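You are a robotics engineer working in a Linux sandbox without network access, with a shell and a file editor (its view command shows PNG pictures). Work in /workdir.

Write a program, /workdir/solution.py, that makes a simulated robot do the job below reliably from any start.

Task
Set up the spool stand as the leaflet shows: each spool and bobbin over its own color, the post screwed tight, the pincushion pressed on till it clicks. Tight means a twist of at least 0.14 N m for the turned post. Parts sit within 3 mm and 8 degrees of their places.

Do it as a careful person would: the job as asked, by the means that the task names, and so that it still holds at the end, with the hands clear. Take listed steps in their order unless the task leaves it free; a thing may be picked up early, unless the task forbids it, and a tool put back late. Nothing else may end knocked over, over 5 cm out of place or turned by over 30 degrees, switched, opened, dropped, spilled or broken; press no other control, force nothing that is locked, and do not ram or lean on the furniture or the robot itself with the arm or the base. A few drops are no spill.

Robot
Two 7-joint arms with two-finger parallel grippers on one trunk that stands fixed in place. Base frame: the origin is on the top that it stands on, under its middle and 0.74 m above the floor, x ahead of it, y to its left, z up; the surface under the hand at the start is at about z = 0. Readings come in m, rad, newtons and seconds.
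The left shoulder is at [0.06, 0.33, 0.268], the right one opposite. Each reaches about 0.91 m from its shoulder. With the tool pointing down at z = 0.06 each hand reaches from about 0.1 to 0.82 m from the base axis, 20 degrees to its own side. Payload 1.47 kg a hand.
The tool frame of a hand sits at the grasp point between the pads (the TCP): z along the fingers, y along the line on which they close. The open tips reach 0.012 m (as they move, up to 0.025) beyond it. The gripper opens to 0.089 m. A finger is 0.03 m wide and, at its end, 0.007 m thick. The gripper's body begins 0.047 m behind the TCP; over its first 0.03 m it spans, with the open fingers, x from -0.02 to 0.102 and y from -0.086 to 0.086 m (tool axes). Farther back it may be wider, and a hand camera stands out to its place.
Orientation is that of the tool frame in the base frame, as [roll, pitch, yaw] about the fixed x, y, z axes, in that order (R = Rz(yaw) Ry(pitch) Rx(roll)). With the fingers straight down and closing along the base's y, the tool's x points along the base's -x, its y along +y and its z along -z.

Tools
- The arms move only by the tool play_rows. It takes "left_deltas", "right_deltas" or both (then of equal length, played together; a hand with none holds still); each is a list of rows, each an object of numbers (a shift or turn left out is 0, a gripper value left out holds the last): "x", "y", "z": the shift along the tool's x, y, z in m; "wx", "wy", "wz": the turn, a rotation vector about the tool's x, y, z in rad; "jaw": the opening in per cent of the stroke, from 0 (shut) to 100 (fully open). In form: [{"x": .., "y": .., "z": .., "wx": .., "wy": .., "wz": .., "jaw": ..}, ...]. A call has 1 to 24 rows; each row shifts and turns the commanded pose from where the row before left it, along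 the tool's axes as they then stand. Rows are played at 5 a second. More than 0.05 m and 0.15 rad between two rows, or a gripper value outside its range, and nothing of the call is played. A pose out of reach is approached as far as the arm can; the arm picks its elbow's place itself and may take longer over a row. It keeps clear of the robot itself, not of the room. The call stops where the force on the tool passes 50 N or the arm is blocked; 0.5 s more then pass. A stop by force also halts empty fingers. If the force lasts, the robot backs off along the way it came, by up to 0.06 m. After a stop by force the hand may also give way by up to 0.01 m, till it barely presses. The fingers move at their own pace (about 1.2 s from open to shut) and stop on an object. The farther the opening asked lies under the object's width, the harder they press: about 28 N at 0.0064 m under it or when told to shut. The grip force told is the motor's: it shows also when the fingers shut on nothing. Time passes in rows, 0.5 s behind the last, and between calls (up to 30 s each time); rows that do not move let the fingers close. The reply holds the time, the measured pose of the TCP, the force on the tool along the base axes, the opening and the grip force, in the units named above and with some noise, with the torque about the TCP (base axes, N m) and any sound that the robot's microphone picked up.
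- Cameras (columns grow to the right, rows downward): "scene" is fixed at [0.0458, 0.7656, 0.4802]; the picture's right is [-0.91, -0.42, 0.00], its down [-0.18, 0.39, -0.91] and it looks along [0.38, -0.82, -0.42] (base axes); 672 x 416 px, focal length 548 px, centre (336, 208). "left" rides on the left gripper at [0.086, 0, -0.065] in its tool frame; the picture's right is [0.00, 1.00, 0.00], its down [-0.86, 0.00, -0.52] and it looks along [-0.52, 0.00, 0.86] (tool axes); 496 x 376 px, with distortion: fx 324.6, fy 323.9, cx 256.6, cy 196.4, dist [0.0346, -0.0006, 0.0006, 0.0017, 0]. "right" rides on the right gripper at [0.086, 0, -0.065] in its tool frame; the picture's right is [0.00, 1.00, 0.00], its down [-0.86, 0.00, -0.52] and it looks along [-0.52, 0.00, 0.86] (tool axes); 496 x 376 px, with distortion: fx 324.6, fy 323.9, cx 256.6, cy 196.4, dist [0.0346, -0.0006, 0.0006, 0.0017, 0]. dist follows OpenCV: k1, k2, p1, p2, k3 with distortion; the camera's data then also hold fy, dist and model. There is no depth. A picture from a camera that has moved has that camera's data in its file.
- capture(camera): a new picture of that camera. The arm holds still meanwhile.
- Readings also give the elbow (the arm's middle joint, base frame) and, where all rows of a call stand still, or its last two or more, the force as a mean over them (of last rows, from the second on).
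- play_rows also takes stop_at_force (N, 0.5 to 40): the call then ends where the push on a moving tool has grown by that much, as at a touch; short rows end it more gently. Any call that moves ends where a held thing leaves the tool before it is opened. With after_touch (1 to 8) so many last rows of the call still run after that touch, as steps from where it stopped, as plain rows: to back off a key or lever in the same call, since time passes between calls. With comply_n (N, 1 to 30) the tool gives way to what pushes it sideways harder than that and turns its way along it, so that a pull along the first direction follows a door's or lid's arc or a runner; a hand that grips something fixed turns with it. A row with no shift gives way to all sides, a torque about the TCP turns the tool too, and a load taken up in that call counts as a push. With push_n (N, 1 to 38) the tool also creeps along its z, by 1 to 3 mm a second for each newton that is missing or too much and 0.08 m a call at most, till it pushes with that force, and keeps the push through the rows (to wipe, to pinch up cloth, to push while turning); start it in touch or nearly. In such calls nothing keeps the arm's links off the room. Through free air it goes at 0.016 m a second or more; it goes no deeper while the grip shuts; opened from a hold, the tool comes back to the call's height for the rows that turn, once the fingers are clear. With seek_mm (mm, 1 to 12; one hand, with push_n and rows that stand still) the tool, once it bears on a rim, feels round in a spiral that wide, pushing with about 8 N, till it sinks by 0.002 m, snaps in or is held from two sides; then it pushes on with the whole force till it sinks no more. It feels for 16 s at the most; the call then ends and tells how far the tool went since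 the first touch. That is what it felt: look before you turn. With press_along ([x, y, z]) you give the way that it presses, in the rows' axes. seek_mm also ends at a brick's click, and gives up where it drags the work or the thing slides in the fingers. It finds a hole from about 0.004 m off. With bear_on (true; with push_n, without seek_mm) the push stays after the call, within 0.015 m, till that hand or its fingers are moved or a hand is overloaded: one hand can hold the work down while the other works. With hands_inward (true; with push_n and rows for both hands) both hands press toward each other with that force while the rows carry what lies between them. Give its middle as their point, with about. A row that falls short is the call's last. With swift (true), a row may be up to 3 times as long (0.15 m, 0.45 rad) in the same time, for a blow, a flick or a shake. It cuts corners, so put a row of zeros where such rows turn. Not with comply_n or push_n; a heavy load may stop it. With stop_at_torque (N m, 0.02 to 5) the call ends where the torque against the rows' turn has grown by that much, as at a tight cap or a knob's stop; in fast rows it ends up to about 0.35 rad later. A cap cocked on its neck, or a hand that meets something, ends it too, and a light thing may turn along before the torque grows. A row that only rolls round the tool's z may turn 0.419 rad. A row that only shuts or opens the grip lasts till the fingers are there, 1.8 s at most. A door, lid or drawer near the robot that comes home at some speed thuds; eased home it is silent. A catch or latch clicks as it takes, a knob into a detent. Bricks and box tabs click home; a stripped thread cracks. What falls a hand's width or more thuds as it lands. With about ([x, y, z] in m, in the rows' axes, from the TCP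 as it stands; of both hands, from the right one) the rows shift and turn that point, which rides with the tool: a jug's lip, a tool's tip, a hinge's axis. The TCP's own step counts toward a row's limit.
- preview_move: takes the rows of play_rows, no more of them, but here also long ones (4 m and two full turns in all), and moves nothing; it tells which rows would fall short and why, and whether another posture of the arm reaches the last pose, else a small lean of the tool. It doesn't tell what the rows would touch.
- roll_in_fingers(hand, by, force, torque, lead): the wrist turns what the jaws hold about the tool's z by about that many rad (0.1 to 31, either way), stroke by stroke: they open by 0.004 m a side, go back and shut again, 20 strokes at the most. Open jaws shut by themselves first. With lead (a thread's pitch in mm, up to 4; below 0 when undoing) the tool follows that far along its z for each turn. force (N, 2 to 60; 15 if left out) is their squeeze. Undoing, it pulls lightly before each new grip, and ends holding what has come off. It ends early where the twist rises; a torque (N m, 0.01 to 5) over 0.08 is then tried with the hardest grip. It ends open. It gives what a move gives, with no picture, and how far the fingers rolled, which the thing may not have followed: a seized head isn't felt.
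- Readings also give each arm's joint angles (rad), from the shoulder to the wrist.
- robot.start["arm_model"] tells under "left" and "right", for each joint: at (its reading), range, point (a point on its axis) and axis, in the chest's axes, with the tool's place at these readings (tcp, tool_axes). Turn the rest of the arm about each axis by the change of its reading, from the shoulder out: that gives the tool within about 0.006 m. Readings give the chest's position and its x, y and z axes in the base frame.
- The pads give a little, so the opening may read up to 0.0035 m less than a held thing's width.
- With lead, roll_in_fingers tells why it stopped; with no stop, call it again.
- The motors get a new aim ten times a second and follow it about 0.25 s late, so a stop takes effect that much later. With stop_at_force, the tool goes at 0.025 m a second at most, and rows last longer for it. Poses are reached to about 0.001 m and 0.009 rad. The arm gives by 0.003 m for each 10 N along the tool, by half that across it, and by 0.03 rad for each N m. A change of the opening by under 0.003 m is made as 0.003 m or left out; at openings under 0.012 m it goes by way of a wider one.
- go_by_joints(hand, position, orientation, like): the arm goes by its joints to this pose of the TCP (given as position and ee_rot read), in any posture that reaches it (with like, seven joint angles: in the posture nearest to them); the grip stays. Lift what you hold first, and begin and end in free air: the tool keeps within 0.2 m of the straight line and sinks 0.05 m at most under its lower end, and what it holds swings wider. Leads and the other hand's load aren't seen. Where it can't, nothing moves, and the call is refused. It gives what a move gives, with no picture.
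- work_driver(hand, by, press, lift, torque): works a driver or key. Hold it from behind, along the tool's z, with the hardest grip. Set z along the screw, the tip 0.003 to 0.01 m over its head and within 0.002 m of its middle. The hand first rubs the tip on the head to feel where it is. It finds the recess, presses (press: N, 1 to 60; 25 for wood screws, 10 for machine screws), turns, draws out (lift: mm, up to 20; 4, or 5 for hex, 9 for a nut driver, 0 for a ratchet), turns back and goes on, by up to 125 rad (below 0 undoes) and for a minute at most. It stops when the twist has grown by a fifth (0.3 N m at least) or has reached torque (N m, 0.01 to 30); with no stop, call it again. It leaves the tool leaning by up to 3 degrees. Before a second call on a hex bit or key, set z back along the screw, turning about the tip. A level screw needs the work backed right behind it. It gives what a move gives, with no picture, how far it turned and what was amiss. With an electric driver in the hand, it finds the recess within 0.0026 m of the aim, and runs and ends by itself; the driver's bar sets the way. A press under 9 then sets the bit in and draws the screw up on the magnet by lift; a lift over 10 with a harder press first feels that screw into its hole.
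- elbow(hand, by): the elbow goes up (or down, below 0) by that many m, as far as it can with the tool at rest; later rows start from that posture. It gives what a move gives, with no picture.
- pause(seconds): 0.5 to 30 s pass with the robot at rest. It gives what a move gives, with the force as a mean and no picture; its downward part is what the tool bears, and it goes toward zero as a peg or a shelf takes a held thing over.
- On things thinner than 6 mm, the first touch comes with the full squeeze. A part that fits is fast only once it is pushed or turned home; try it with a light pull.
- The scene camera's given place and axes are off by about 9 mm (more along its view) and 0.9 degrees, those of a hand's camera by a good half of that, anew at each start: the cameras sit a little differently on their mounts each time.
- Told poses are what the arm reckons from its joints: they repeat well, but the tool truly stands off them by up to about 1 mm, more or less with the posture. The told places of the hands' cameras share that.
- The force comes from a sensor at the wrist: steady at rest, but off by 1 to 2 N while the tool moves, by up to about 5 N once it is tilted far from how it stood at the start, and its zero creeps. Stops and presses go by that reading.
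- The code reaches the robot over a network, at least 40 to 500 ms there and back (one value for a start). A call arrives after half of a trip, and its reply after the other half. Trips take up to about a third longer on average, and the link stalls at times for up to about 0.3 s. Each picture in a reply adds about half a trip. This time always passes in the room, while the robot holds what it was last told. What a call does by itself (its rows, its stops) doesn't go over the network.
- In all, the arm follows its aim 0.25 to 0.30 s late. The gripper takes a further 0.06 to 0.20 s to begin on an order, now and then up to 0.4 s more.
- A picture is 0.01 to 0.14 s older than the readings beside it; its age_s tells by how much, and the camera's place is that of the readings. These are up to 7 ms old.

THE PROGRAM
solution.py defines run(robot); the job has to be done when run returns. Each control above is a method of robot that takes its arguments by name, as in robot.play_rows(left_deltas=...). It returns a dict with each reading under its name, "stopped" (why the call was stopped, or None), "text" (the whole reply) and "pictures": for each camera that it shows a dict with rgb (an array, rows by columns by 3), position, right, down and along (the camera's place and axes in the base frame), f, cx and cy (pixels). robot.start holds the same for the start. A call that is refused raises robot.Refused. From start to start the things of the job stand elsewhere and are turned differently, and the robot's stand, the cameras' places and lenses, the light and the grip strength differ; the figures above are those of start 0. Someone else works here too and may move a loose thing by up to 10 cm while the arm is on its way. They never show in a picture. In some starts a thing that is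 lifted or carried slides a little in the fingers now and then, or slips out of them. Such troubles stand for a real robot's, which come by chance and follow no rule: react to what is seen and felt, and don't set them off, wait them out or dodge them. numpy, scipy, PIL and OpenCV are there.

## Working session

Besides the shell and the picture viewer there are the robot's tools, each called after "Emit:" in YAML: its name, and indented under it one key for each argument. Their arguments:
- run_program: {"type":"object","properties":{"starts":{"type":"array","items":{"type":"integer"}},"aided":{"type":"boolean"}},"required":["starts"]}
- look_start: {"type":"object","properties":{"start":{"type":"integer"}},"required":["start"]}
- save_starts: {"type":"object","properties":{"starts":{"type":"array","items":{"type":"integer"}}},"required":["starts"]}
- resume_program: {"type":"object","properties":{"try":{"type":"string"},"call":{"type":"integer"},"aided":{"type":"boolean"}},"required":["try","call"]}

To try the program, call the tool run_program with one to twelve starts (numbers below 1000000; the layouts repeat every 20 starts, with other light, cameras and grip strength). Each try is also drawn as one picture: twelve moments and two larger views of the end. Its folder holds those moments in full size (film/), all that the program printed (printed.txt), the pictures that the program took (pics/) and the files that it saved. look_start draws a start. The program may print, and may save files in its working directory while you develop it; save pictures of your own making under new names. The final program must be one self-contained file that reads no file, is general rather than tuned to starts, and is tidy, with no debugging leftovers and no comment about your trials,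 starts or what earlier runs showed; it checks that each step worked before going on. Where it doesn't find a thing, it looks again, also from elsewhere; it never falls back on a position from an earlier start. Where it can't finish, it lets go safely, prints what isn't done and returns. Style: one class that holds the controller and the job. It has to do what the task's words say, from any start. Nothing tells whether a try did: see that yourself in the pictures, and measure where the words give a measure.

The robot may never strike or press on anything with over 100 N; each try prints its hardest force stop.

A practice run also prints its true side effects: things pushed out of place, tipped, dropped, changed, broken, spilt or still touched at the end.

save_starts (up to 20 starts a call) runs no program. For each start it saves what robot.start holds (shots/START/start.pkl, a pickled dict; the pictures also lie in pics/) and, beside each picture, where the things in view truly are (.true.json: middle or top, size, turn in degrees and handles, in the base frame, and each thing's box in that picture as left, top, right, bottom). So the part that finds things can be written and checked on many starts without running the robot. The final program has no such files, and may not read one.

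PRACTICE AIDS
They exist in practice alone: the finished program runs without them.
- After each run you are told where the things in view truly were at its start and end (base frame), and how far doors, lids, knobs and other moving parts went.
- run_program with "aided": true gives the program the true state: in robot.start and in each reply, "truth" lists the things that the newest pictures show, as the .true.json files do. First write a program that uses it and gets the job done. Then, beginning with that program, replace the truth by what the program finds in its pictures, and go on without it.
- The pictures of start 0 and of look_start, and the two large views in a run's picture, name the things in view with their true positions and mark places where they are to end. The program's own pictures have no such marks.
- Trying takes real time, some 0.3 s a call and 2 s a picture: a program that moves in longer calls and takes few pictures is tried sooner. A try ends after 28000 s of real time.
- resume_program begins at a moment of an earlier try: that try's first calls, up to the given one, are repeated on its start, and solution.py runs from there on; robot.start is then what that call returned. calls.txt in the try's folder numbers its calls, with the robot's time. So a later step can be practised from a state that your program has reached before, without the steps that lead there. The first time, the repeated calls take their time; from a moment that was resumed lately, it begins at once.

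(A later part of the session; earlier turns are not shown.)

```bash
cd /workdir && sed -n 100,215p runs/011_start24/log.txt | cut -c1-260
```

```text
  #56 t151 play l 2  p[ 349.9 -107.9  245.9] w26.7 F[-0.3  0.7 -0.4] q[ 1.45  0.46 -0.13  1.59 -0.79  1.61  2.5 ]   
  > set_down left post
   #57 go_by_joints REFUSED it found no way there; nothing moved {'hand': 'left', 'position': [0.31596113403332887, -0.15326004358335377, 0.1165682982992653], 'like': [1.2908252995917364, 0.4668346661435763, -0.024473337896011114, 1.786927208165778, -0.5703357
   !! set_down Refused('it found no way there; nothing moved')
  #58 t157 play l 24 {'stop_at_force': 3.0} p[ 350.3 -108.7  198. ] w26.7 F[-0.1  0.3 -0.4] q[ 1.44  0.51 -0.13  1.64 -0.79  1.54  2.57]   
  #59 t163 play l 24 {'stop_at_force': 3.0} p[ 350.  -109.3  149.5] w26.7 F[-0.2  0.5 -0.3] q[ 1.43  0.58 -0.12  1.66 -0.79  1.47  2.64]   
  #60 t169 play l 24 {'stop_at_force': 3.0} p[ 349.6 -110.4  102.2] w26.7 F[-0.2  0.4 -0.1] q[ 1.42  0.67 -0.12  1.66 -0.8   1.4   2.7 ]   
  #61 t175 play l 24 {'stop_at_force': 3.0} p[ 349.7 -111.7   53.3] w26.7 F[-0.2  0.5 -0.2] q[ 1.42  0.77 -0.12  1.64 -0.8   1.35  2.76]   
  #62 t178 play l 24 {'stop_at_force': 3.0} p[ 349.1 -111.8   36.1] w26.7 F[-0.2  0.4 -0.2] q[ 1.42  0.8  -0.12  1.64 -0.8   1.33  2.78] stopped in row 11 (left hand): the force on the tool changed by as much as was asked; the commanded pose now lies on the ro
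  #63 t179 play l 19 {'stop_at_force': 3.0} p[ 349.3 -111.6   35.6] w26.7 F[-0.5  0.5  0.3] q[ 1.42  0.81 -0.12  1.63 -0.8   1.33  2.78] stopped in row 3 (left hand): the force on the tool changed by as much as was asked; the commanded pose now lies on the row
  > release left
   #64 t181 play l 1  p[ 349.3 -111.6   35.5] w50.4 F[-0.3  0.4 -0.1] q[ 1.42  0.81 -0.12  1.63 -0.8   1.33  2.78]   
   #65 t182 play l 3  p[ 349.1 -111.9   50.8] w50.4 F[-0.2  0.5 -0.3] q[ 1.42  0.78 -0.12  1.64 -0.8   1.34  2.76]   
   #66 t184 play l 3  p[ 349.4 -111.9  100.7] w50.4 F[-0.3  0.5  0. ] q[ 1.43  0.68 -0.12  1.66 -0.79  1.4   2.7 ]   
 > measure right post
  #67 t186 play l 6  p[ 349.6 -111.7  215.2] w50.4 F[-0.3  0.5 -0.1] q[ 1.44  0.5  -0.12  1.61 -0.79  1.57  2.55]   
  #68 t188 play l 1  p[ 349.8 -111.7  215.2] w88.3 F[-0.2  0.5  0. ] q[ 1.44  0.5  -0.12  1.61 -0.79  1.57  2.55]   
  #69 t190 go_b l   p[464.9 243.3 303.6] w88.3 F[ 0.2 -0.1 -0.4] q[ 0.66 -0.05 -0.21  1.9  -0.42  1.56  1.86]   
  #70 t192 go_b l   p[329.6 459.8 359.7] w88.3 F[-0.3 -0.3 -0.2] q[-0.35 -0.6  -0.06  2.2  -0.04  1.54  1.16]   
  #71 t195 go_b r   p[ 357.4 -117.3  114.9] w88.8 F[ 0.5 -0.3  0.2] q[ 0.61 -0.11  0.01  2.51  0.01  0.83  0.08]   
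  #72 capture right
  ** turned post moved [0.342, -0.125, 0.019] (#48) -> [0.34, -0.128, 0.019] tilt 85
  #73 t198 go_b r   p[ 331.3 -112.1  115.6] w88.8 F[ 0.3 -0.4  0. ] q[ 0.74 -0.22 -0.03  2.62 -0.12  0.75 -1.3 ]   
  #74 capture right
  measure_part [ 341.9 -126.1   18.4] [-0.67 -0.73  0.11] merit 0.75 share 0.80 seen [1. 1.] matched [0.64 0.69]
  post at [ 341.9 -126.1   18.4] tilt 84 az -132 | ERR [ 1.9  1.9 -0.6] true tilt 85 (#74)
 > plan post
  left cost 4.3+0.2 lean 62->23 open 39 hold [-22.1   0.   -8.3] [-0.38 -0.   -0.92] drop 0 rest [ 332.  -144.    57.5] 0
 > grip left post
  #75 t206 go_b r   p[ 329.8 -500.2  360.2] w88.8 F[ 0.2 -0.2  0.2] q[-0.38 -0.54 -0.13  2.15 -0.06  1.52 -0.49]   
  #76 t208 play l 1  p[330.  459.9 359.7] w38.8 F[-0.2 -0.3 -0.1] q[-0.35 -0.6  -0.06  2.2  -0.04  1.54  1.17]   
  #77 t210 go_b l   p[463.3 248.4 315.2] w38.8 F[0.2 0.2 0.1] q[ 0.5  -0.03 -0.04  1.86 -0.43  1.62  1.83]   
  #78 t213 go_b l   p[ 351.4 -109.6  253.4] w38.8 F[-0.1  0.3  0. ] q[ 1.5   0.53 -0.16  1.52 -0.83  1.71  2.5 ]   
  #79 t217 play l 8  p[ 350.3 -110.1  165.6] w38.8 F[-0.2  0.6  0. ] q[ 0.78  0.83  0.85  1.53 -1.29  2.    2.82]  ['left hand out of reach, approached as far as the arm can: row 5 (row 5: the arm would meet the other arm; short by 0.01 m and 0.0 rad)'] 
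  !! grip RuntimeError('the arm fell short')
 > recover
 > measure right post
  #80 t219 play l 6  p[ 350.  -109.7  280.9] w38.8 F[-0.2  0.3  0.2] q[ 0.78  0.68  0.9   1.44 -1.26  2.11  2.63]   
  #81 t221 play l 1  p[ 350.1 -109.6  280.8] w88.3 F[-0.2  0.6  0.1] q[ 0.78  0.68  0.9   1.44 -1.26  2.11  2.63]   
  #82 t224 go_b l   p[329.4 460.3 360.2] w88.3 F[ 0.  -0.3 -0.1] q[-0.35 -0.6  -0.07  2.2  -0.04  1.54  1.16]   
  #83 t226 go_b r   p[ 357.8 -116.1  114.9] w88.8 F[ 0.3 -0.1  0.3] q[ 0.6  -0.11  0.02  2.5   0.02  0.83  0.08]   
  #84 capture right
  #85 t230 go_b r   p[ 332.  -109.7  114.1] w88.8 F[0.3 0.  0.1] q[ 0.73 -0.21 -0.02  2.62 -0.11  0.74 -1.3 ]   
  #86 capture right
  measure_part [ 340.6 -127.1   19.6] [-0.66 -0.75  0.08] merit 0.78 share 0.70 seen [1. 1.] matched [0.72 0.73]
  post at [ 340.6 -127.1   19.6] tilt 85 az -131 | ERR [0.6 0.9 0.6] true tilt 85 (#86)
 > plan post
  left cost 3.7+0.2 lean 56->30 open 39 hold [-23.1   0.   -6.3] [-0.5  -0.   -0.87] drop 0 rest [ 332.  -144.    57.5] 0
 > grip left post
  #87 t237 go_b r   p[ 329.5 -500.4  359.9] w88.8 F[0.3 0.  0.3] q[-0.39 -0.54 -0.13  2.15 -0.06  1.52 -0.49]   
  #88 t239 play l 1  p[329.9 460.1 360.2] w39.2 F[ 0.1 -0.3 -0.2] q[-0.35 -0.6  -0.07  2.2  -0.04  1.54  1.17]   
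  #89 t242 go_b l   p[464.3 244.3 301.8] w39.2 F[ 0.3  0.4 -0.2] q[ 0.49 -0.05 -0.04  1.91 -0.41  1.55  1.86]   
  #90 t245 go_b l   p[ 349.7 -109.7  214.8] w39.2 F[-0.4  0.4  0. ] q[ 1.45  0.5  -0.13  1.61 -0.79  1.58  2.55]   
  #91 t248 play l 6  p[ 349.5 -111.3   99.6] w39.2 F[-0.3  0.2 -0.1] q[ 1.43  0.68 -0.12  1.65 -0.79  1.42  2.7 ]   
  #92 capture left
  fit_outline [ 340.6 -127.1   19.5] [-0.66 -0.75  0.08] merit 0.76 share 0.70 seen [1.   1.   0.37] matched [0.71 0.7  0.53]
  #93 t250 play l 1  p[ 349.6 -111.    90.1] w39.2 F[-0.2  0.5 -0.1] q[ 1.43  0.7  -0.12  1.65 -0.79  1.4   2.72]   
  #94 t255 play l 24 {'stop_at_force': 4.0} p[ 349.5 -111.5   42. ] w39.2 F[-0.2  0.4  0. ] q[ 1.42  0.8  -0.12  1.63 -0.79  1.35  2.77]   
  #95 t257 play l 4 {'stop_at_force': 4.0} p[ 349.6 -111.8   33.6] w39.2 F[-0.2  0.3  0. ] q[ 1.42  0.82 -0.12  1.62 -0.79  1.34  2.78]   
  #96 t259 play l 1  p[ 349.5 -111.8   33.7] w26.7 F[-0.3  0.3  0.3] q[ 1.42  0.82 -0.12  1.62 -0.79  1.34  2.78]   
  held [-21.9  -0.   -6. ] [-0.5   -0.    -0.866] post at [ 341.1 -127.5   19.6] tilt 85 az -132 | ERR [1.1 0.5 0.6] true tilt 85 (#92)
 #97 t261 play l 4  p[ 350.  -111.6   98.9] w26.7 F[-0.2  0.4 -0.3] q[ 1.43  0.69 -0.13  1.65 -0.79  1.41  2.7 ]   
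 > set_down left post
  #98 t263 play l 6  p[ 349.4 -111.3  213.7] w26.7 F[-0.3  0.4 -0.5] q[ 1.45  0.51 -0.13  1.6  -0.79  1.58  2.55]   
  #99 go_by_joints REFUSED it found no way there; nothing moved {'hand': 'left', 'position': [0.3173904659058183, -0.15243481844201073, 0.11546906818836356], 'like': [1.2882555392764647, 0.4673861376470776, -0.02521179956870618, 1.789628867749772, -0.571837245
  !! set_down Refused('it found no way there; nothing moved')
 > recover
  #100 t264 play l 2  p[ 349.5 -111.1  243.7] w26.7 F[ 0.   0.5 -0.7] q[ 1.45  0.48 -0.13  1.57 -0.79  1.63  2.51]   
  > set_down left post
   #101 go_by_joints REFUSED it found no way there; nothing moved {'hand': 'left', 'position': [0.31816076094654006, -0.15199008839289435, 0.11636305117727219], 'like': [1.2865389985724316, 0.46537136824743147, -0.024951309352978596, 1.7901387850889219, -0.572
   !! set_down Refused('it found no way there; nothing moved')
  #102 t271 play l 24 {'stop_at_force': 3.0} p[ 350.1 -111.4  195.5] w26.7 F[-0.1  0.4  0. ] q[ 1.44  0.53 -0.12  1.61 -0.79  1.55  2.58]   
  #103 t276 play l 24 {'stop_at_force': 3.0} p[ 349.9 -112.1  147.3] w26.7 F[-0.3  0.4  0. ] q[ 1.44  0.61 -0.12  1.64 -0.79  1.48  2.64]   
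  #104 t282 play l 24 {'stop_at_force': 3.0} p[ 349.8 -112.8   99. ] w26.7 F[-0.4  0.6 -0.2] q[ 1.38  0.69 -0.06  1.64 -0.82  1.44  2.72]   
  #105 t288 play l 24 {'stop_at_force': 3.0} p[ 350.2 -113.5   51. ] w26.7 F[-0.3  0.6  0. ] q[ 1.38  0.78 -0.07  1.62 -0.83  1.38  2.77]   
  #106 t291 play l 24 {'stop_at_force': 3.0} p[ 350.7 -113.3   33.7] w26.7 F[-0.3  0.8  1. ] q[ 1.38  0.82 -0.07  1.61 -0.83  1.36  2.79] stopped in row 11 (left hand): the force on the tool changed by as much as was asked; the commanded pose now lies on the r
  #107 t292 play l 17 {'stop_at_force': 3.0} p[ 350.5 -113.4   33.7] w26.7 F[-0.1  0.7  1. ] q[ 1.38  0.82 -0.07  1.61 -0.83  1.36  2.79] stopped in row 3 (left hand): the force on the tool changed by as much as was asked; the commanded pose now lies on the ro
  > release left
   #108 t294 play l 1  p[ 350.5 -113.4   33.7] w50.8 F[-0.1  0.6  0.3] q[ 1.38  0.82 -0.07  1.61 -0.83  1.36  2.79]   
   #109 t296 play l 3  p[ 350.  -114.1   48.6] w50.8 F[-0.1  0.4  0.2] q[ 1.38  0.79 -0.07  1.62 -0.82  1.38  2.77]   
   #110 t297 play l 3  p[ 349.7 -113.4   99.1] w50.8 F[-0.2  0.1  0.2] q[ 1.39  0.69 -0.07  1.64 -0.82  1.44  2.72]   
 > measure right post
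  #111 t300 play l 6  p[ 349.8 -113.   213.5] w50.8 F[-0.1  0.5 -0.1] q[ 1.38  0.52 -0.03  1.59 -0.82  1.61  2.57]   
  #112 t301 play l 1  p[ 349.8 -113.4  213.7] w88.8 F[-0.2  0.4  0.2] q[ 1.38  0.52 -0.03  1.58 -0.82  1.61  2.57]   
  #113 t304 go_b l   p[466.  243.3 306.1] w88.8 F[ 0.1 -0.1  0.3] q[ 0.6  -0.04 -0.14  1.89 -0.42  1.57  1.86]   
  #114 t306 go_b l   p[329.6 459.9 360. ] w88.8 F[ 0.1 -0.1  0.1] q[-0.35 -0.6  -0.07  2.2  -0.04  1.54  1.17]   
  #115 t308 go_b r   p[ 358.2 -119.   115.7] w88.8 F[ 0.2 -0.1  0. ] q[ 0.59 -0.12  0.03  2.51  0.01  0.83  0.09]   
  #116 capture right
  #117 t312 go_b r   p[ 332.2 -113.5  115.6] w88.8 F[ 0.4 -0.3  0.1] q[ 0.73 -0.22 -0.02  2.63 -0.12  0.75 -1.3 ]   
  #118 capture right
  measure_part [ 341.1 -128.    19.3] [-0.67 -0.74  0.07] merit 0.80 share 0.74 seen [1. 1.] matched [0.72 0.74]
  post at [ 341.1 -128.    19.3] tilt 86 az -132 | ERR [0.1 1.  0.3] true tilt 85 (#118)
 > plan post
  right cost 4.4+0.1 lean 43->45 open 39 hold [-27.2   0.   -0.9] [-0.71 -0.   -0.71] drop 0 rest [ 332.  -144.    57.5] 0
 > grip right post
  #119 t318 play r 6  p[ 331.8 -112.9  230.8] w88.8 F[ 0.3  0.2 -0.1] q[ 0.73 -0.41 -0.01  2.43 -0.09  1.13 -1.34]   
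  #120 t320 play r 1  p[ 332.  -112.9  230.6] w39.6 F[ 0.2  0.1 -0.2] q[ 0.73 -0.4  -0.01  2.43 -0.09  1.13 -1.34]   
  #121 t323 go_b r   p[327.3 105.5 119.8] w39.6 F[-0.2  0.2  1.2] q[-0.1   0.28  1.19  2.49  0.77 -0.07 -1.65]   
  #122 t325 go_b r   p[ 352.1 -109.3  301.1] w39.6 F[0.2 0.2 0.6] q[-0.9   0.96  2.39  2.53  1.79 -1.27 -2.1 ]   
  #123 t329 play r 11  p[ 351.2 -109.   144.5] w39.6 F[ 0.2 -0.3  1. ] q[-1.45  0.39  2.51  3.    1.11 -0.59 -1.18]  ["right hand out of reach, approached as far as the arm can: row 9 (row 9: the arm would meet the robot's body; short by 0.008 m and 0.0 rad)"]
  !! grip RuntimeError('the arm fell short')
 > recover
 > measure right post
  #124 t331 play r 4  p[ 351.8 -109.1  225.9] w39.6 F[ 0.1 -0.3  0.9] q[-1.42  0.61  2.59  2.72  1.82 -0.72 -1.97]   
  #125 t333 play r 1  p[ 351.8 -109.1  225.7] w88.8 F[ 0.2 -0.1  0.7] q[-1.41  0.61  2.59  2.72  1.82 -0.72 -1.97]   
  #126 t336 go_b r   p[347.9  55.1 125.6] w88.8 F[-0.2  0.3  1.1] q[-0.46  0.12  1.34  2.47  0.94  0.33 -0.96]   
  #127 t338 go_b r   p[ 358.  -118.2  271. ] w88.8 F[ 0.3 -0.1 -0.5] q[ 0.61 -0.32  0.01  2.22  0.01  1.31  0.09]   
  #128 t341 play r 8  p[ 357.4 -118.3  115.6] w88.8 F[-0.2  0.2 -0.2] q[ 0.59 -0.12  0.02  2.51  0.01  0.83  0.09]   
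  #129 capture right
  #130 t344 go_b r   p[ 331.7 -111.5  115.9] w88.8 F[ 0.1 -0.4 -0.2] q[ 0.73 -0.22 -0.02  2.62 -0.12  0.75 -1.3 ]   
  #131 capture right
  measure_part [ 341.  -127.9   19.1] [-0.67 -0.74  0.08] merit 0.81 share 0.73 seen [1. 1.] matched [0.72 0.78]
  post at [ 341.  -127.9   19.1] tilt 85 az -132 | ERR [-0.   1.1  0.1] true tilt 85 (#131)
 > plan post
  left cost 3.7+0.6 lean 23->68 open 39 hold [28.6  0.   8.7] [ 0.92  0.   -0.38] drop 0 rest [ 332.  -144.    57.5] 0
 > grip left post
```

```bash
cd /workdir && grep -n -A8 "push_n" runs/011_start0/log.txt | cut -c1-420 | head -90
```

```text
146:   #82 t173 play r 5 {'push_n': 5} p[361.  -16.8 123.8] w25.6 F[-2.   3.1  4.8] q[ 0.72  0.02  0.08  2.34 -0.    0.76 -0.24]   
147-   #83 t174 play r 1  p[360.9 -16.8 123.8] w34.1 F[-0.4  0.2 -0.3] q[ 0.72  0.02  0.08  2.34 -0.    0.76 -0.24]   
148-   #84 t175 play r 1  p[362.1 -15.9 120.5] w34.1 F[-0.3  0.3 -0.4] q[ 0.72  0.04  0.08  2.33  0.    0.77 -0.25]   
149-   #85 t241 roll r  {'by': 25, 'force': 20, 'torque': 0.2, 'lead': 1.0} p[361.3 -16.4 116.7] w38.0 F[-0.1  0.5 -0.7] q[ 0.54  0.05  0.26  2.33 -0.02  0.76  2.74]  ['fingers rolled: 18.675'] 
150-   #86 t286 roll r  {'by': 25, 'force': 20, 'torque': 0.2, 'lead': 1.0} p[361.4 -16.3 116.4] w38.0 F[ 0.4  0.5 -0.6] q[ 0.42  0.06  0.39  2.33 -0.02  0.77 -0.22] the twist at the wrist rose to the torque asked for ['fingers rolled: 6.318'] 
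151-   > holds_twist right
152-    #87 t287 play r 1  p[361.4 -16.3 116.5] w25.6 F[ 0.4  0.5 -0.5] q[ 0.42  0.06  0.39  2.33 -0.02  0.77 -0.22]   
153-    #88 pause torque [0.02, 0.03, 0.0] [-0.07, 0.05, 0.01]
154-    #89 t289 play r 1  p[361.3 -16.3 116.5] w25.6 F[ 0.7  0.4 -0.5] q[ 0.42  0.06  0.38  2.33 -0.02  0.77 -0.18]   
--
209:   #119 t357 play l 3 {'push_n': 5, 'seek_mm': 5, 'press_along': [0.74, -0.0, 0.67]} p[374.5  64.6  54.4] w29.3 F[-1.2 -0.9  0.9] q[ 0.42  0.32 -0.08  2.32  1.03  1.06  0.56] stopped in row 3 (left hand): it sank and bears again, or is held from two sides; the commanded pose is now the measured one ['the left tool went since the first touch: [0.0045, 0.0033, -0.0559]'] 
210-  > release left
211-   #120 t358 play l 1  p[374.5  64.6  54.3] w53.6 F[-1.1 -0.9 -0.1] q[ 0.42  0.32 -0.08  2.32  1.03  1.06  0.56]   
212-   #121 t360 play l 3  p[374.2  64.6  69.6] w53.6 F[-1.  -0.9 -0.2] q[ 0.42  0.28 -0.09  2.33  1.01  1.07  0.6 ]   
213-   #122 t361 play l 3  p[374.6  64.5 119.2] w53.6 F[-1.3 -1.1 -0.1] q[ 0.41  0.15 -0.09  2.33  0.94  1.14  0.71]   
214-  > confirm left red spool
215-   #123 capture left
216-   ** red quilting spool moved [0.353, 0.029, 0.122] (#115) -> [0.488, 0.024, 0.015] tilt 90
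217-   > sits red spool
--
329:   #189 t507 play l 3 {'push_n': 5, 'seek_mm': 5, 'press_along': [0.65, -0.0, 0.76]} p[370.9  54.8  53. ] w30.4 F[-1.3 -0.8  1. ] q[0.24 0.26 0.2  2.38 0.94 0.85 0.72] stopped in row 3 (left hand): it sank and bears again, or is held from two sides; the commanded pose is now the measured one ['the left tool went since the first touch: [0.0053, 0.0039, -0.0615]'] 
330-  > release left
331-   #190 t508 play l 1  p[371.   54.8  52.9] w54.3 F[-0.9 -1.   0.2] q[0.24 0.26 0.2  2.38 0.94 0.85 0.72]   
332-   #191 t509 play l 4  p[371.   55.1  68. ] w54.3 F[-0.9 -1.1  0.1] q[0.24 0.22 0.19 2.38 0.92 0.88 0.76]   
333-   #192 t510 play l 3  p[370.9  55.1 117.6] w54.3 F[-0.9 -1.1  0.1] q[0.23 0.08 0.18 2.38 0.86 0.98 0.86]   
334-  > confirm left red spool
335-   #193 capture left
336-   ** red quilting spool moved [0.353, 0.031, 0.123] (#185) -> [0.365, 0.043, 0.04] tilt 176
337-   > sits red spool
--
396:   #226 t579 play l 3 {'push_n': 5, 'seek_mm': 5, 'press_along': [-0.17, 0.01, 0.99]} p[350.7  30.3  62.9] w29.6 F[-0.6 -0.4  8. ] q[ 0.68  0.07  0.12  2.56  0.06  0.37 -0.3 ]  ['the left tool went since the first touch: [0.0009, -0.0005, -0.0571]'] 
397-  > release left
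398-   #227 t581 play l 1  p[350.5  30.6  62.9] w53.6 F[ 0.6 -0.6  0.1] q[ 0.68  0.07  0.12  2.56  0.05  0.37 -0.3 ]   
399-   #228 t582 play l 3  p[350.   31.2  73.8] w53.6 F[ 0.4 -0.4  0. ] q[ 0.68  0.03  0.12  2.56  0.06  0.41 -0.3 ]   
400-   #229 t583 play l 3  p[349.6  31.1 124.6] w53.6 F[ 0.4 -0.4  0. ] q[ 0.67 -0.1   0.12  2.52  0.07  0.58 -0.31]   
401-  > confirm left red spool
402-   #230 capture left
403-   ** red quilting spool moved [0.352, 0.03, 0.121] (#222) -> [0.352, 0.029, 0.04] tilt 180
404-   > sits red spool
--
444:   #251 t646 play l 3 {'push_n': 5, 'seek_mm': 5, 'press_along': [0.14, 0.0, 0.99]} p[316.6 -47.2  62.3] w30.0 F[0.  0.2 7.8] q[ 0.72  0.27  0.29  2.22 -0.28  0.74 -0.86]  ['the left tool went since the first touch: [-0.0065, 0.0033, -0.0003]'] 
445-  > release left
446-   #252 t647 play l 1  p[316.7 -47.   62.3] w54.0 F[ 1.1 -0.5  0.2] q[ 0.72  0.27  0.29  2.22 -0.28  0.74 -0.86]   
447-   #253 t649 play l 4  p[316.2 -46.   72.6] w54.0 F[ 0.8 -0.4 -0.1] q[ 0.72  0.25  0.3   2.22 -0.27  0.77 -0.88]   
448-   #254 t650 play l 3  p[316.  -46.1 122.8] w54.0 F[ 0.9 -0.4 -0.1] q[ 0.7   0.15  0.32  2.18 -0.2   0.9  -0.94]   
449-  > confirm left yellow spool
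450-   #255 capture left
451-   ** spool stand base moved [0.361, -0.016, 0.041] (#246) -> [0.357, -0.017, 0.041] tilt 0
452-   ** yellow quilting spool moved [0.326, -0.046, 0.121] (#246) -> [0.319, -0.043, 0.04] tilt 0
--
517:   #292 t734 play r 3 {'push_n': 5, 'seek_mm': 5, 'press_along': [-0.1, 0.0, 0.99]} p[315.9 -47.6  62.7] w29.6 F[0.4 1.5 0.9] q[ 0.77 -0.02  0.07  2.66 -0.01  0.39  0.06] stopped in row 3 (right hand): it sank and bears again, or is held from two sides; the commanded pose is now the measured one ['the right tool went since the first touch: [-0.0018, 0.0, -0.0004]'] 
518-  > release right
519-   #293 t735 play r 1  p[315.9 -47.6  62.6] w53.6 F[0.6 0.3 0.1] q[ 0.77 -0.02  0.07  2.66 -0.01  0.39  0.06]   
520-   #294 t736 play r 3  p[316.4 -47.4  78.3] w53.6 F[0.8 0.5 0. ] q[ 0.77 -0.08  0.07  2.66  0.    0.45  0.05]   
521-   #295 t737 play r 3  p[316.  -47.8 128.3] w53.6 F[1.1 0.3 0.1] q[ 0.77 -0.21  0.07  2.61  0.02  0.63  0.04]   
522-  > confirm right yellow spool
523-   #296 capture right
524-   ** yellow quilting spool moved [0.326, -0.046, 0.121] (#288) -> [0.319, -0.045, 0.04] tilt 0
525-   > sits yellow spool
--
971:   #593 t1351 play l 3 {'push_n': 5, 'seek_mm': 5, 'press_along': [0.16, -0.0, 0.99]} p[343.2  35.6  87.9] w20.0 F[ 0.6 -1.3  0.8] q[ 0.66  0.12  0.14  2.32 -0.01  0.84  0.02] stopped in row 3 (left hand): it sank and bears again, or is held from two sides; the commanded pose is now the measured one ['the left tool went since the first touch: [-0.0003, 0.0011, -0.0153]'] 
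972-  > release left
973-   #594 t1353 play l 1  p[343.3  35.6  87.9] w43.9 F[ 0.9 -1.4  0.1] q[ 0.66  0.12  0.14  2.32 -0.01  0.84  0.02]   
974-   #595 t1354 play l 3  p[343.3  35.5 103.4] w43.9 F[ 1.  -1.3  0. ] q[ 0.66  0.08  0.14  2.31 -0.    0.89  0.02]   
975-   #596 t1355 play l 3  p[343.2  36.  153.1] w43.9 F[ 0.9 -1.5 -0.1] q[ 0.65 -0.01  0.15  2.25  0.01  1.03  0.01]   
976-  > confirm left red bobbin
977-   #597 capture left
978-   ** red bobbin moved [0.353, 0.028, 0.109] (#589) -> [0.351, 0.028, 0.067] tilt 0
979-   > sits red bobbin
--
1073:   #646 t1445 play l 3 {'push_n': 5, 'seek_mm': 5, 'press_along': [0.03, 0.0, 1.0]} p[355.7 -18.7 147.7] w50.8 F[ 1.1 -0.9  1.7] q[ 0.9   0.08 -0.03  2.19 -0.01  0.9   0.09] stopped in row 3 (left hand): it sank and bears again, or is held from two sides; the commanded pose is now the measured one ['the left tool went since the first touch: [0.0015, 0.0002, -0.0091]'] 
1074-  > press_on left
1075:   #647 t1448 play l 8 {'push_n': 24, 'press_along': [0.02, 0.01, 1.0]} p[356.4 -19.1 146.3] w50.8 F[-6.6  7.6 23.8] q[ 0.9   0.08 -0.03  2.2  -0.01  0.89  0.09]  ['heard: snap'] 
1076-  > release left
1077-   #648 t1450 play l 1  p[355.7 -18.4 146.5] w74.4 F[ 0.6 -1.2  0.3] q[ 0.89  0.07 -0.02  2.2  -0.    0.88  0.08]   
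1078-   #649 t1451 play l 3  p[356.  -18.8 149.7] w74.4 F[ 0.8 -1.3  0.2] q[ 0.89  0.07 -0.02  2.19 -0.01  0.9   0.09]   
1079-   !! release RuntimeError('the arm fell short')
1080- > recover
1081- > measure right pincushion
1082-  #650 t1453 play l 3  p[355.5 -19.1 199.5] w74.4 F[ 0.8 -1.3  0. ] q[ 0.89  0.01 -0.02  2.11 -0.01  1.04  0.09]   
1083-  #651 t1454 play l 1  p[355.5 -19.1 199.4] w88.8 F[ 0.9 -1.2  0.1] q[ 0.89  0.01 -0.02  2.11 -0.01  1.04  0.09]   
```

```bash
cd /workdir && grep -h -o "stopped in row.*\|the held thing.*" runs/011_start*/log.txt | sed 's/row [0-9]*/row N/' | sort | uniq -c | cut -c1-400; grep -n -B12 -A3 "fell short" runs/011_start21/log.txt | cut -c1-330 | head -80
```

```text
      1 stopped in row N (left hand): it sank and bears again, or is held from two sides; the commanded pose is now the measured one ['the left tool went since the first touch: [-0.0003, 0.0011, -0.0153]'] 
      1 stopped in row N (left hand): it sank and bears again, or is held from two sides; the commanded pose is now the measured one ['the left tool went since the first touch: [-0.0021, 0.0032, -0.0001]'] 
      1 stopped in row N (left hand): it sank and bears again, or is held from two sides; the commanded pose is now the measured one ['the left tool went since the first touch: [-0.0047, 0.0016, -0.02]'] 
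      1 stopped in row N (left hand): it sank and bears again, or is held from two sides; the commanded pose is now the measured one ['the left tool went since the first touch: [0.0015, 0.0002, -0.0091]'] 
      1 stopped in row N (left hand): it sank and bears again, or is held from two sides; the commanded pose is now the measured one ['the left tool went since the first touch: [0.0045, 0.0033, -0.0559]'] 
      1 stopped in row N (left hand): it sank and bears again, or is held from two sides; the commanded pose is now the measured one ['the left tool went since the first touch: [0.0053, 0.0039, -0.0615]'] 
     64 stopped in row N (left hand): the force on the tool changed by as much as was asked; the commanded pose now lies on the row's line, as far along as the tool got  
      1 stopped in row N (right hand): it sank and bears again, or is held from two sides; the commanded pose is now the measured one ['the right tool went since the first touch: [-0.0014, -0.001, -0.0002]'] 
      1 stopped in row N (right hand): it sank and bears again, or is held from two sides; the commanded pose is now the measured one ['the right tool went since the first touch: [-0.0018, 0.0, -0.0004]'] 
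      1 stopped in row N (right hand): it sank and bears again, or is held from two sides; the commanded pose is now the measured one ['the right tool went since the first touch: [0.0035, 0.0006, -0.0084]'] 
     13 stopped in row N (right hand): the force on the tool changed by as much as was asked; the commanded pose now lies on the row's line, as far along as the tool got  
      1 stopped in row N (right hand): the held thing left the tool; the commanded pose is now the measured one  
      1 the held thing left the tool; the commanded pose is now the measured one  POSTURE OFF
```

```bash
cd /workdir && cat dev/h1.py dev/h2.py; timeout 500 python dev/h1.py 2>&1 | tail -70
```

```text
exec(open('dev/lg.py').read())
ims=[]
for r,ns in (('runs/011_start0',(53,77,115,185)),('runs/011_start24',(178,146)),('runs/011_start21',(56,79,267))):
    R=Run(r)
    for h in R.holds:
        if h.n in ns:
            v=R.view(h.n); w=lambda x:(v.tool_at+v.tool_axes@x.at,v.tool_axes@x.axis)
            ims.append(draw(v,part_named(h.name).kind,[w(h),w(h.prior)]))
mont(ims,3,'v/a.png',1)
exec(open('dev/lg.py').read())
for r in sorted(glob.glob(sys.argv[1])):
    R=Run(r)
    for h in R.holds:
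        v=R.view(h.n); w=lambda x:(v.tool_at+v.tool_axes@x.at,v.tool_axes@x.axis)
        a,b=w(h.prior); print(r[-2:],h.n,h.name.ljust(14),'prior err',np.round((a-h.true)*1e3,1),'tilt %.0f true %d'%(np.degrees(np.arccos(min(1,abs(b[2])))),min(h.tilt,180-h.tilt)),h.fresh)
```

```bash
cd /workdir && timeout 500 python dev/h2.py 'runs/011*' 2>&1 | tail -70
```

```text
t0 53 post           prior err [ 1.1 -0.3  0.2] tilt 0 true 1 True
t0 77 post           prior err [ 0.9 -0.4 -0.9] tilt 0 true 0 True
t0 115 red spool      prior err [-0.2 -0.8 -1.7] tilt 0 true 0 True
t0 185 red spool      prior err [-0.1 -1.7 -2.7] tilt 0 true 1 True
t0 222 red spool      prior err [ 0.2 -1.8 -1.3] tilt 0 true 2 True
t0 246 yellow spool   prior err [-0.9 -1.6 -1.8] tilt 0 true 0 True
t0 288 yellow spool   prior err [ 1.3 -0.5  0.8] tilt 0 true 0 True
t0 589 red bobbin     prior err [-0.6 -1.6 -2.9] tilt 0 true 2 True
t0 617 yellow bobbin  prior err [ 0.6 -0.6 -0. ] tilt 0 true 0 True
t0 642 pincushion     prior err [ 0.4 -1.6 -1.4] tilt 0 true 0 True
21 56 post           prior err [-0.5 -0.3 -1.9] tilt 0 true 2 True
21 79 post           prior err [-41.7 -68.3  63.6] tilt 0 true 54 True
21 221 red spool      prior err [-1.9 -0.2 -1.9] tilt 0 true 1 True
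21 243 red spool      prior err [-1.   0.7 -1.9] tilt 0 true 0 True
21 267 yellow spool   prior err [-0.5  0.9 -1.9] tilt 0 true 0 True
21 289 blue spool     prior err [-0.7  0.8 -2.1] tilt 0 true 0 True
21 313 red bobbin     prior err [-0.1  0.5  0.6] tilt 0 true 0 True
21 335 yellow bobbin  prior err [-0.4  0.5 -2.5] tilt 0 true 0 True
21 361 blue bobbin    prior err [-0.5  1.6 -1.1] tilt 38 true 38 True
21 407 blue bobbin    prior err [-1.1  1.1 -2.3] tilt 0 true 0 True
24 146 post           prior err [ 0.2  0.3 -1.3] tilt 0 true 0 True
24 153 post           prior err [-0.3  0.5 33.4] tilt 0 true 1 True
24 178 post           prior err [ 0.   1.1 -1.8] tilt 0 true 0 True
24 214 red spool      prior err [ 0.6  1.4 -1.5] tilt 0 true 1 True
24 237 yellow spool   prior err [ 0.3  0.3 -1.8] tilt 0 true 0 True
24 265 blue spool     prior err [ 0.1  1.  -2.4] tilt 0 true 0 True
24 291 red bobbin     prior err [ 0.3  0.7 -1.8] tilt 0 true 0 True
24 328 yellow bobbin  prior err [-0.2 -0.5 -2.3] tilt 0 true 0 True
24 361 yellow bobbin  prior err [-0.1  1.4 -0.4] tilt 0 true 0 True
24 391 blue bobbin    prior err [ 0.3  0.8 -2.3] tilt 0 true 0 True
```

View /workdir/v/a.png

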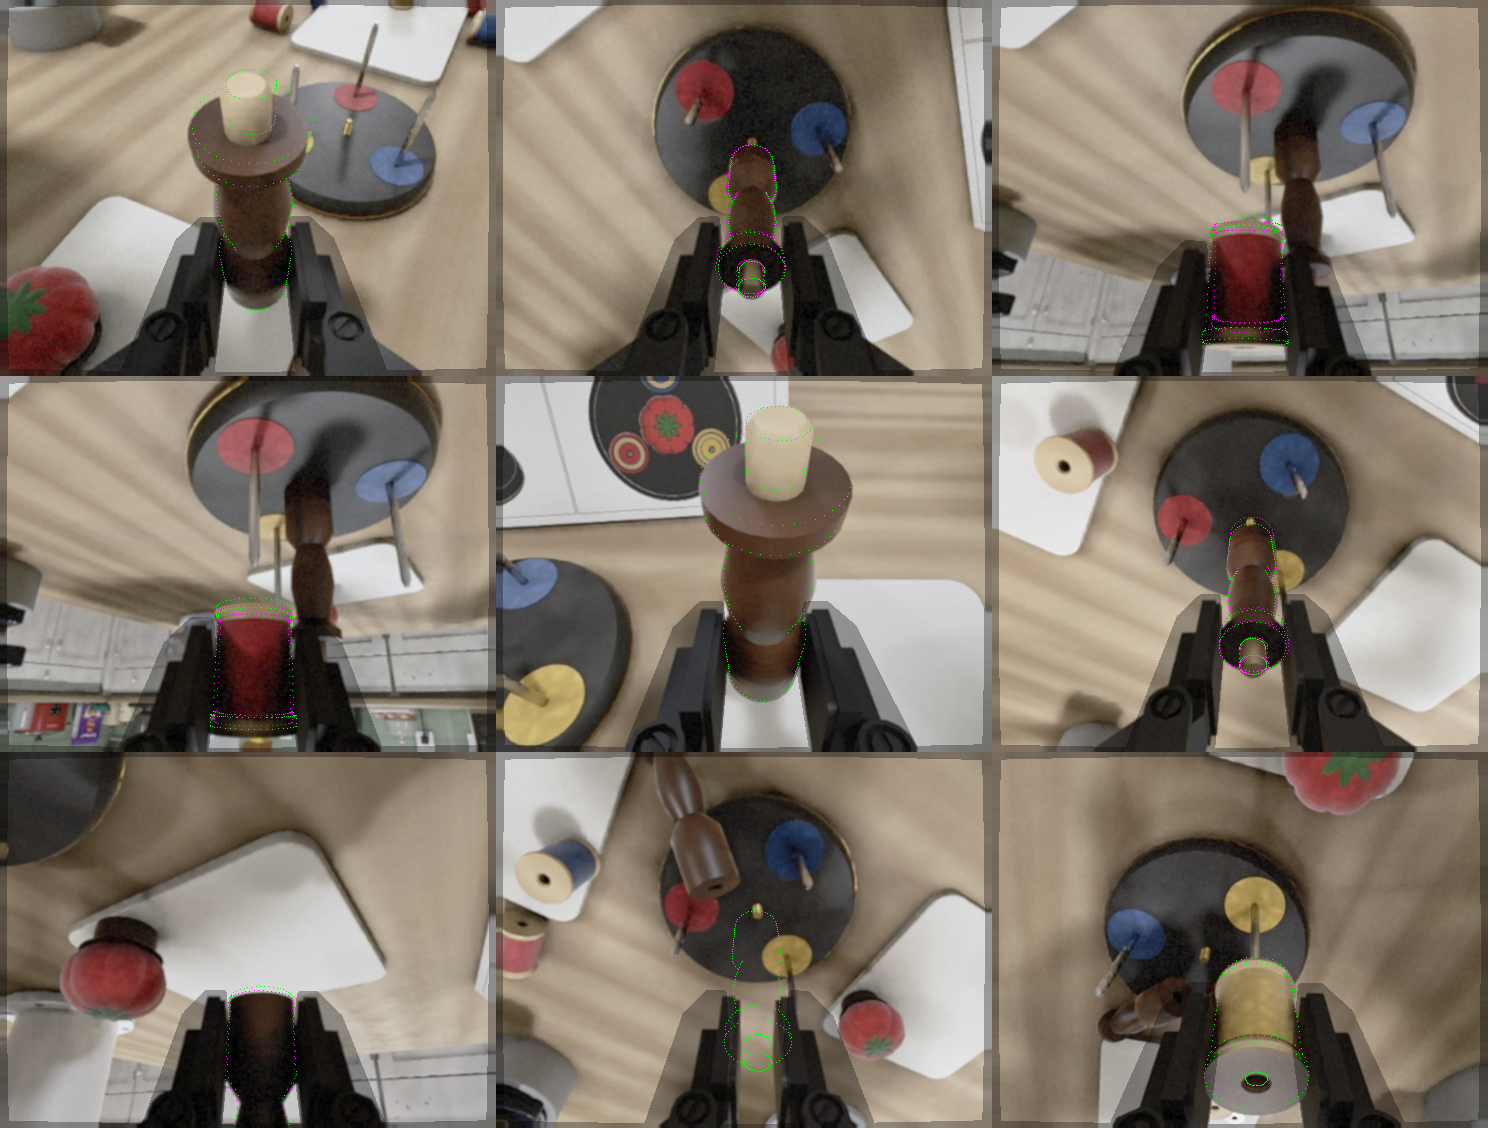

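```bash
cd /workdir && sed -n 128,200p runs/011_start21/log.txt | cut -c1-250; grep -n -B6 -A8 "held thing left" runs/011_start*/log.txt | cut -c1-260
```

```text
  #74 t174 play r 4 {'stop_at_force': 4.0} p[ 331.1 -254.   110. ] w39.1 F[ 0.2 -0.3  0.6] q[ 0.28 -0.47 -0.01  2.85 -0.01  0.76  0.07]   
  #75 t176 play r 1  p[ 331.1 -254.   110.2] w25.5 F[ 0.3 -0.4  0.7] q[ 0.28 -0.47 -0.01  2.85 -0.01  0.76  0.07]   
  held [ 0.3  0.  54. ] [ 0.  0. -1.] post at [ 331.4 -254.2   56.2] tilt 0 az 79 | ERR [-0.6 -0.2 -1.8] true tilt 0 (#71)
 #76 t177 play r 4  p[ 331.5 -254.4  174.6] w25.5 F[ 0.1 -0.2 -0.1] q[ 0.28 -0.61 -0.    2.74 -0.01  1.01  0.07]   
 > mount right post
  #77 t179 go_b r   p[ 289.  -108.9  179. ] w25.5 F[ 0.2 -0.5  0. ] q[ 0.74 -0.46  0.03  2.63  0.02  0.98  0.23]   
  #78 t180 play r 2  p[ 289.4 -108.9  154.4] w25.2 F[ 0.2 -0.2  0.7] q[ 0.73 -0.42  0.03  2.67  0.02  0.89  0.23]   
  #79 capture right
  > check_hold
   fit_held [ 4.7  0.  35. ] [ 0.54  0.   -0.84] merit 0.01 share -0.79 seen [0.81] matched [0.21]
   held [ 0.3  0.  54. ] [ 0.  0. -1.] post at [ 289.6 -108.8  100.4] tilt 0 az 41 | ERR [-41.4 -67.8  63.4] true tilt 126 (#79)
  > check_base
   fit_base [ 289.4 -110.8    0.2] seen 0.85 matched 0.85
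   base True [ 289.4 -110.8    0.2] 120.11 [-0.6 -0.8]
  #80 t181 play r 1  p[ 289.3 -109.   154.4] w0.0 F[ 0.2 -0.2  0.5] q[ 0.73 -0.42  0.03  2.67  0.02  0.89  0.23] stopped in row 1 (right hand): the held thing left the tool; the commanded pose is now the measured one  
  !! mount RuntimeError('it has slipped out of the fingers')
 > recover
 #81 t184 play r 1  p[ 289.3 -109.   154.3] w88.7 F[ 0.1 -0.3  0.5] q[ 0.73 -0.42  0.03  2.67  0.02  0.89  0.23]   
 #82 t187 go_b r   p[ 329.8 -499.8  360.1] w88.7 F[ 0.1 -0.1  0.1] q[-0.4  -0.54 -0.12  2.15 -0.06  1.52  0.03]   
 #83 t189 go_b l   p[457.6 161.5 324.3] w88.7 F[-0.3  0.3 -0.5] q[ 0.48 -0.16 -0.04  1.93 -0.07  1.37 -1.11]   
 #84 t191 go_b l   p[ 240.6 -189.9  225.4] w88.7 F[-0.4  0.   0.4] q[ 1.15  0.29  0.11  1.68 -0.05  1.19 -0.82]   
 #85 capture left
 ** turned post moved [0.331, -0.041, 0.037] (#79) -> [0.33, -0.045, 0.025] tilt 109
 #86 t195 go_b l   p[ 370.5 -156.8  225.4] w88.7 F[-0.3  0.   0. ] q[0.99 0.39 0.01 1.54 0.01 1.24 0.47]   
 #87 capture left
 > search post
  search_part [328.5 -44.1  24.1] [ 0.48  0.81 -0.34] merit 0.71 share 0.19 seen [1.  0.9] matched [0.77 0.77]
  post at [328.5 -44.1  24.1] tilt 110 az 59 | ERR [-1.5  0.9 -0.9] true tilt 109 (#87)
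 > measure left post
  #88 t200 go_b l   p[341.8 -57.1 122.2] w88.7 F[-0.4  0.2 -0.2] q[0.9  0.22 0.04 2.08 0.01 0.92 0.14]   
  #89 capture left
  #90 t203 go_b l   p[315.7 -57.6 122.5] w88.7 F[-0.1  0.3 -0.1] q[ 0.9   0.14  0.11  2.2  -0.12  0.83 -1.26]   
  #91 capture left
  measure_part [325.6 -43.6  19.1] [ 0.58  0.79 -0.17] merit 0.47 share 0.16 seen [1. 1.] matched [0.59 0.41]
  post at [325.6 -43.6  19.1] tilt 100 az 54 | ERR [-4.4  1.4 -5.9] true tilt 109 (#91)
 > plan post
  NONE
 > recover
 > measure left post
  #92 t208 go_b l   p[312.4 -57.6 117. ] w88.7 F[-0.1  0.3  0.1] q[ 0.91  0.14  0.12  2.21 -0.12  0.81 -1.25]   
  #93 capture left
  #94 t212 go_b l   p[338.8 -57.2 117.1] w88.7 F[-0.3  0.   0. ] q[0.94 0.22 0.   2.09 0.02 0.91 0.14]   
  #95 capture left
  measure_part [329.3 -44.3  24.5] [ 0.48  0.81 -0.33] merit 0.66 share 0.28 seen [1. 1.] matched [0.66 0.72]
  post at [329.3 -44.3  24.5] tilt 109 az 59 | ERR [-0.7  0.7 -0.5] true tilt 109 (#95)
 > plan post
  left cost 3.7+0.4 lean 42->68 open 39 hold [28.6  0.   8.7] [ 0.92  0.   -0.38] drop 0 rest [332.   48.   57.5] 0
 > grip left post
  #96 t218 play l 1  p[338.6 -57.1 117. ] w38.8 F[-0.3  0.1  0.1] q[0.94 0.22 0.   2.09 0.02 0.9  0.14]   
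  #97 t220 go_b l   p[320.7 -58.2 115.1] w38.8 F[-1.2 -0.4  1.2] q[0.67 0.15 0.06 2.33 1.06 0.84 0.95]   
  #98 capture left
  fit_outline [329.  -44.1  24.3] [ 0.49  0.81 -0.33] merit 0.65 share 0.34 seen [1.   1.   0.46] matched [0.67 0.68 0.53]
  #99 t221 play l 1  p[320.4 -57.3 104.9] w38.4 F[-1.  -0.3  1.4] q[0.67 0.17 0.06 2.33 1.07 0.83 0.92]   
  #100 t227 play l 24 {'stop_at_force': 4.0} p[320.2 -57.8  57.2] w38.8 F[-0.9 -0.3  1.2] q[0.66 0.3  0.08 2.31 1.16 0.77 0.8 ]   
  #101 t228 play l 4 {'stop_at_force': 4.0} p[320.4 -58.8  49. ] w38.4 F[-1.2 -0.3  1.2] q[0.66 0.32 0.08 2.31 1.18 0.76 0.78]   
  #102 t230 play l 1  p[320.4 -58.8  49.1] w28.6 F[-1.3 -0.2  1.6] q[0.66 0.32 0.08 2.31 1.18 0.76 0.78]   
  held [29.2 -0.   7.2] [ 0.924  0.    -0.383] post at [329.2 -44.2  24.3] tilt 109 az 59 | ERR [-0.8  0.8 -0.7] true tilt 109 (#98)
 #103 t232 play l 4  p[319.9 -58.  113.9] w28.6 F[-1.  -0.3  0.5] q[0.66 0.15 0.07 2.33 1.05 0.84 0.95]   
 > set_down left post
  #104 t233 play l 2  p[319.9 -58.2 139.2] w28.6 F[-1.1 -0.6  0.4] q[0.66 0.09 0.06 2.32 1.   0.88 1.01]   
  #105 go_by_joints REFUSED it found no way there; nothing moved {'hand': 'left', 'position': [0.3484855878257858, 0.057517958568966965, 0.10938211165161987], 'like': [0.1767718752471167, 0.5532249269337092, 0.14728613209640642, 1.942383755903544, 0.
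  !! set_down Refused('it found no way there; nothing moved')
 > recover
  #106 t234 play l 2  p[320.1 -58.5 169. ] w28.6 F[-1.  -0.3  0.4] q[0.65 0.03 0.06 2.31 0.96 0.93 1.09]   
  > set_down left post
   #107 go_by_joints REFUSED it found no way there; nothing moved {'hand': 'left', 'position': [0.34742298827923856, 0.056904466434726964, 0.10822075850314278], 'like': [0.1782357938253269, 0.5536894894819263, 0.1478656625743372, 1.945793642598108, 0
   !! set_down Refused('it found no way there; nothing moved')
  #108 t240 play l 24 {'stop_at_force': 3.0} p[320.3 -59.5 121.5] w28.6 F[-1.1 -0.2  1. ] q[0.65 0.14 0.08 2.32 1.03 0.85 0.97]   
  #109 t246 play l 24 {'stop_at_force': 3.0} p[319.6 -59.6  73. ] w28.6 F[-1.1 -0.1  1.1] q[0.65 0.26 0.1  2.32 1.13 0.78 0.84]   
  #110 t249 play l 24 {'stop_at_force': 3.0} p[320.3 -60.   48.7] w28.6 F[-1.  -0.4  1. ] q[0.64 0.32 0.11 2.3  1.17 0.75 0.78] stopped in row 14 (left hand): the force on the tool changed by as much as was asked; the commanded pose now lies on the r
  #111 t250 play l 24 {'stop_at_force': 3.0} p[320.3 -60.1  48.5] w28.6 F[-0.9 -0.2  0.7] q[0.64 0.33 0.11 2.3  1.17 0.75 0.78] stopped in row 2 (left hand): the force on the tool changed by as much as was asked; the commanded pose now lies on the ro
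  > release left
   #112 t252 play l 1  p[320.3 -60.1  48.5] w52.4 F[-1.3 -0.3  1. ] q[0.64 0.33 0.11 2.3  1.17 0.75 0.78]   
runs/011_start21/log.txt-136-  > check_hold
runs/011_start21/log.txt-137-   fit_held [ 4.7  0.  35. ] [ 0.54  0.   -0.84] merit 0.01 share -0.79 seen [0.81] matched [0.21]
runs/011_start21/log.txt-138-   held [ 0.3  0.  54. ] [ 0.  0. -1.] post at [ 289.6 -108.8  100.4] tilt 0 az 41 | ERR [-41.4 -67.8  63.4] true tilt 126 (#79)
runs/011_start21/log.txt-139-  > check_base
runs/011_start21/log.txt-140-   fit_base [ 289.4 -110.8    0.2] seen 0.85 matched 0.85
runs/011_start21/log.txt-141-   base True [ 289.4 -110.8    0.2] 120.11 [-0.6 -0.8]
runs/011_start21/log.txt:142:  #80 t181 play r 1  p[ 289.3 -109.   154.4] w0.0 F[ 0.2 -0.2  0.5] q[ 0.73 -0.42  0.03  2.67  0.02  0.89  0.23] stopped in row 1 (right hand): the held thing left the tool; the commanded pose is now the measured one  
runs/011_start21/log.txt-143-  !! mount RuntimeError('it has slipped out of the fingers')
runs/011_start21/log.txt-144- > recover
runs/011_start21/log.txt-145- #81 t184 play r 1  p[ 289.3 -109.   154.3] w88.7 F[ 0.1 -0.3  0.5] q[ 0.73 -0.42  0.03  2.67  0.02  0.89  0.23]   
runs/011_start21/log.txt-146- #82 t187 go_b r   p[ 329.8 -499.8  360.1] w88.7 F[ 0.1 -0.1  0.1] q[-0.4  -0.54 -0.12  2.15 -0.06  1.52  0.03]   
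runs/011_start21/log.txt-147- #83 t189 go_b l   p[457.6 161.5 324.3] w88.7 F[-0.3  0.3 -0.5] q[ 0.48 -0.16 -0.04  1.93 -0.07  1.37 -1.11]   
runs/011_start21/log.txt-148- #84 t191 go_b l   p[ 240.6 -189.9  225.4] w88.7 F[-0.4  0.   0.4] q[ 1.15  0.29  0.11  1.68 -0.05  1.19 -0.82]   
runs/011_start21/log.txt-149- #85 capture left
runs/011_start21/log.txt-150- ** turned post moved [0.331, -0.041, 0.037] (#79) -> [0.33, -0.045, 0.025] tilt 109
--
runs/011_start21/log.txt-700-  #380 t830 play l 4 {'stop_at_force': 4.0} p[361.3 245.2  26.7] w32.6 F[ 0.1  0.2 -0.1] q[ 0.27 -0.05  0.    2.81 -0.01  0.38  0.99]   
runs/011_start21/log.txt-701-  #381 t831 play l 1  p[361.4 245.2  26.8] w20.1 F[0.1 0.4 0.2] q[ 0.27 -0.05  0.    2.81 -0.01  0.38  0.99]   
runs/011_start21/log.txt-702-  held [-2.9 -0.  21.1] [ 0.  0. -1.] blue bobbin at [359.2 243.4   5.7] tilt 0 az -81 | ERR [-0.8  0.4 -0.3] true tilt 0 (#377)
runs/011_start21/log.txt-703- #382 t833 play l 4  p[360.9 245.6  92.1] w20.1 F[-0.1  0.3 -0.1] q[ 0.27 -0.29  0.    2.78 -0.    0.65  0.99]   
runs/011_start21/log.txt-704- > mount left blue bobbin
runs/011_start21/log.txt-705-  #383 t834 play l 2  p[361.5 245.5 117. ] w20.1 F[ 0.2  0.3 -0.3] q[ 0.27 -0.36  0.01  2.75  0.    0.75  0.99]   
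runs/011_start21/log.txt:706:  #384 t836 go_b l   p[364.5 -43.7 134.9] w0.0 F[-4.5 -2.8 -0.6] q[ 0.8   0.17  0.09  2.12 -0.03  0.87  0.19] stopped (left hand): the held thing left the tool; the commanded pose is now the measured one  POSTURE OFF
runs/011_start21/log.txt-707-  !! mount RuntimeError('it has slipped out of the fingers')
runs/011_start21/log.txt-708- > recover
runs/011_start21/log.txt-709- #385 t838 play l 1  p[373.5 -35.1 135.4] w88.4 F[0.1 0.3 0. ] q[ 0.79  0.16  0.08  2.12 -0.03  0.87  0.19]   
runs/011_start21/log.txt-710- #386 t840 go_b l   p[459.7 -44.  224.9] w88.4 F[-0.2  0.3 -0.1] q[ 0.76  0.28 -0.01  1.7   0.02  1.19  0.73]   
runs/011_start21/log.txt-711- #387 capture left
runs/011_start21/log.txt-712- ** blue bobbin moved [0.36, 0.243, 0.006] (#377) -> [0.393, 0.023, 0.006] tilt 0
runs/011_start21/log.txt-713- #388 t843 go_b l   p[ 364.5 -138.7  224.9] w88.4 F[ 0.1  0.2 -0.3] q[ 0.93  0.32  0.08  1.63 -0.04  1.21 -0.55]   
runs/011_start21/log.txt-714- #389 capture left
```

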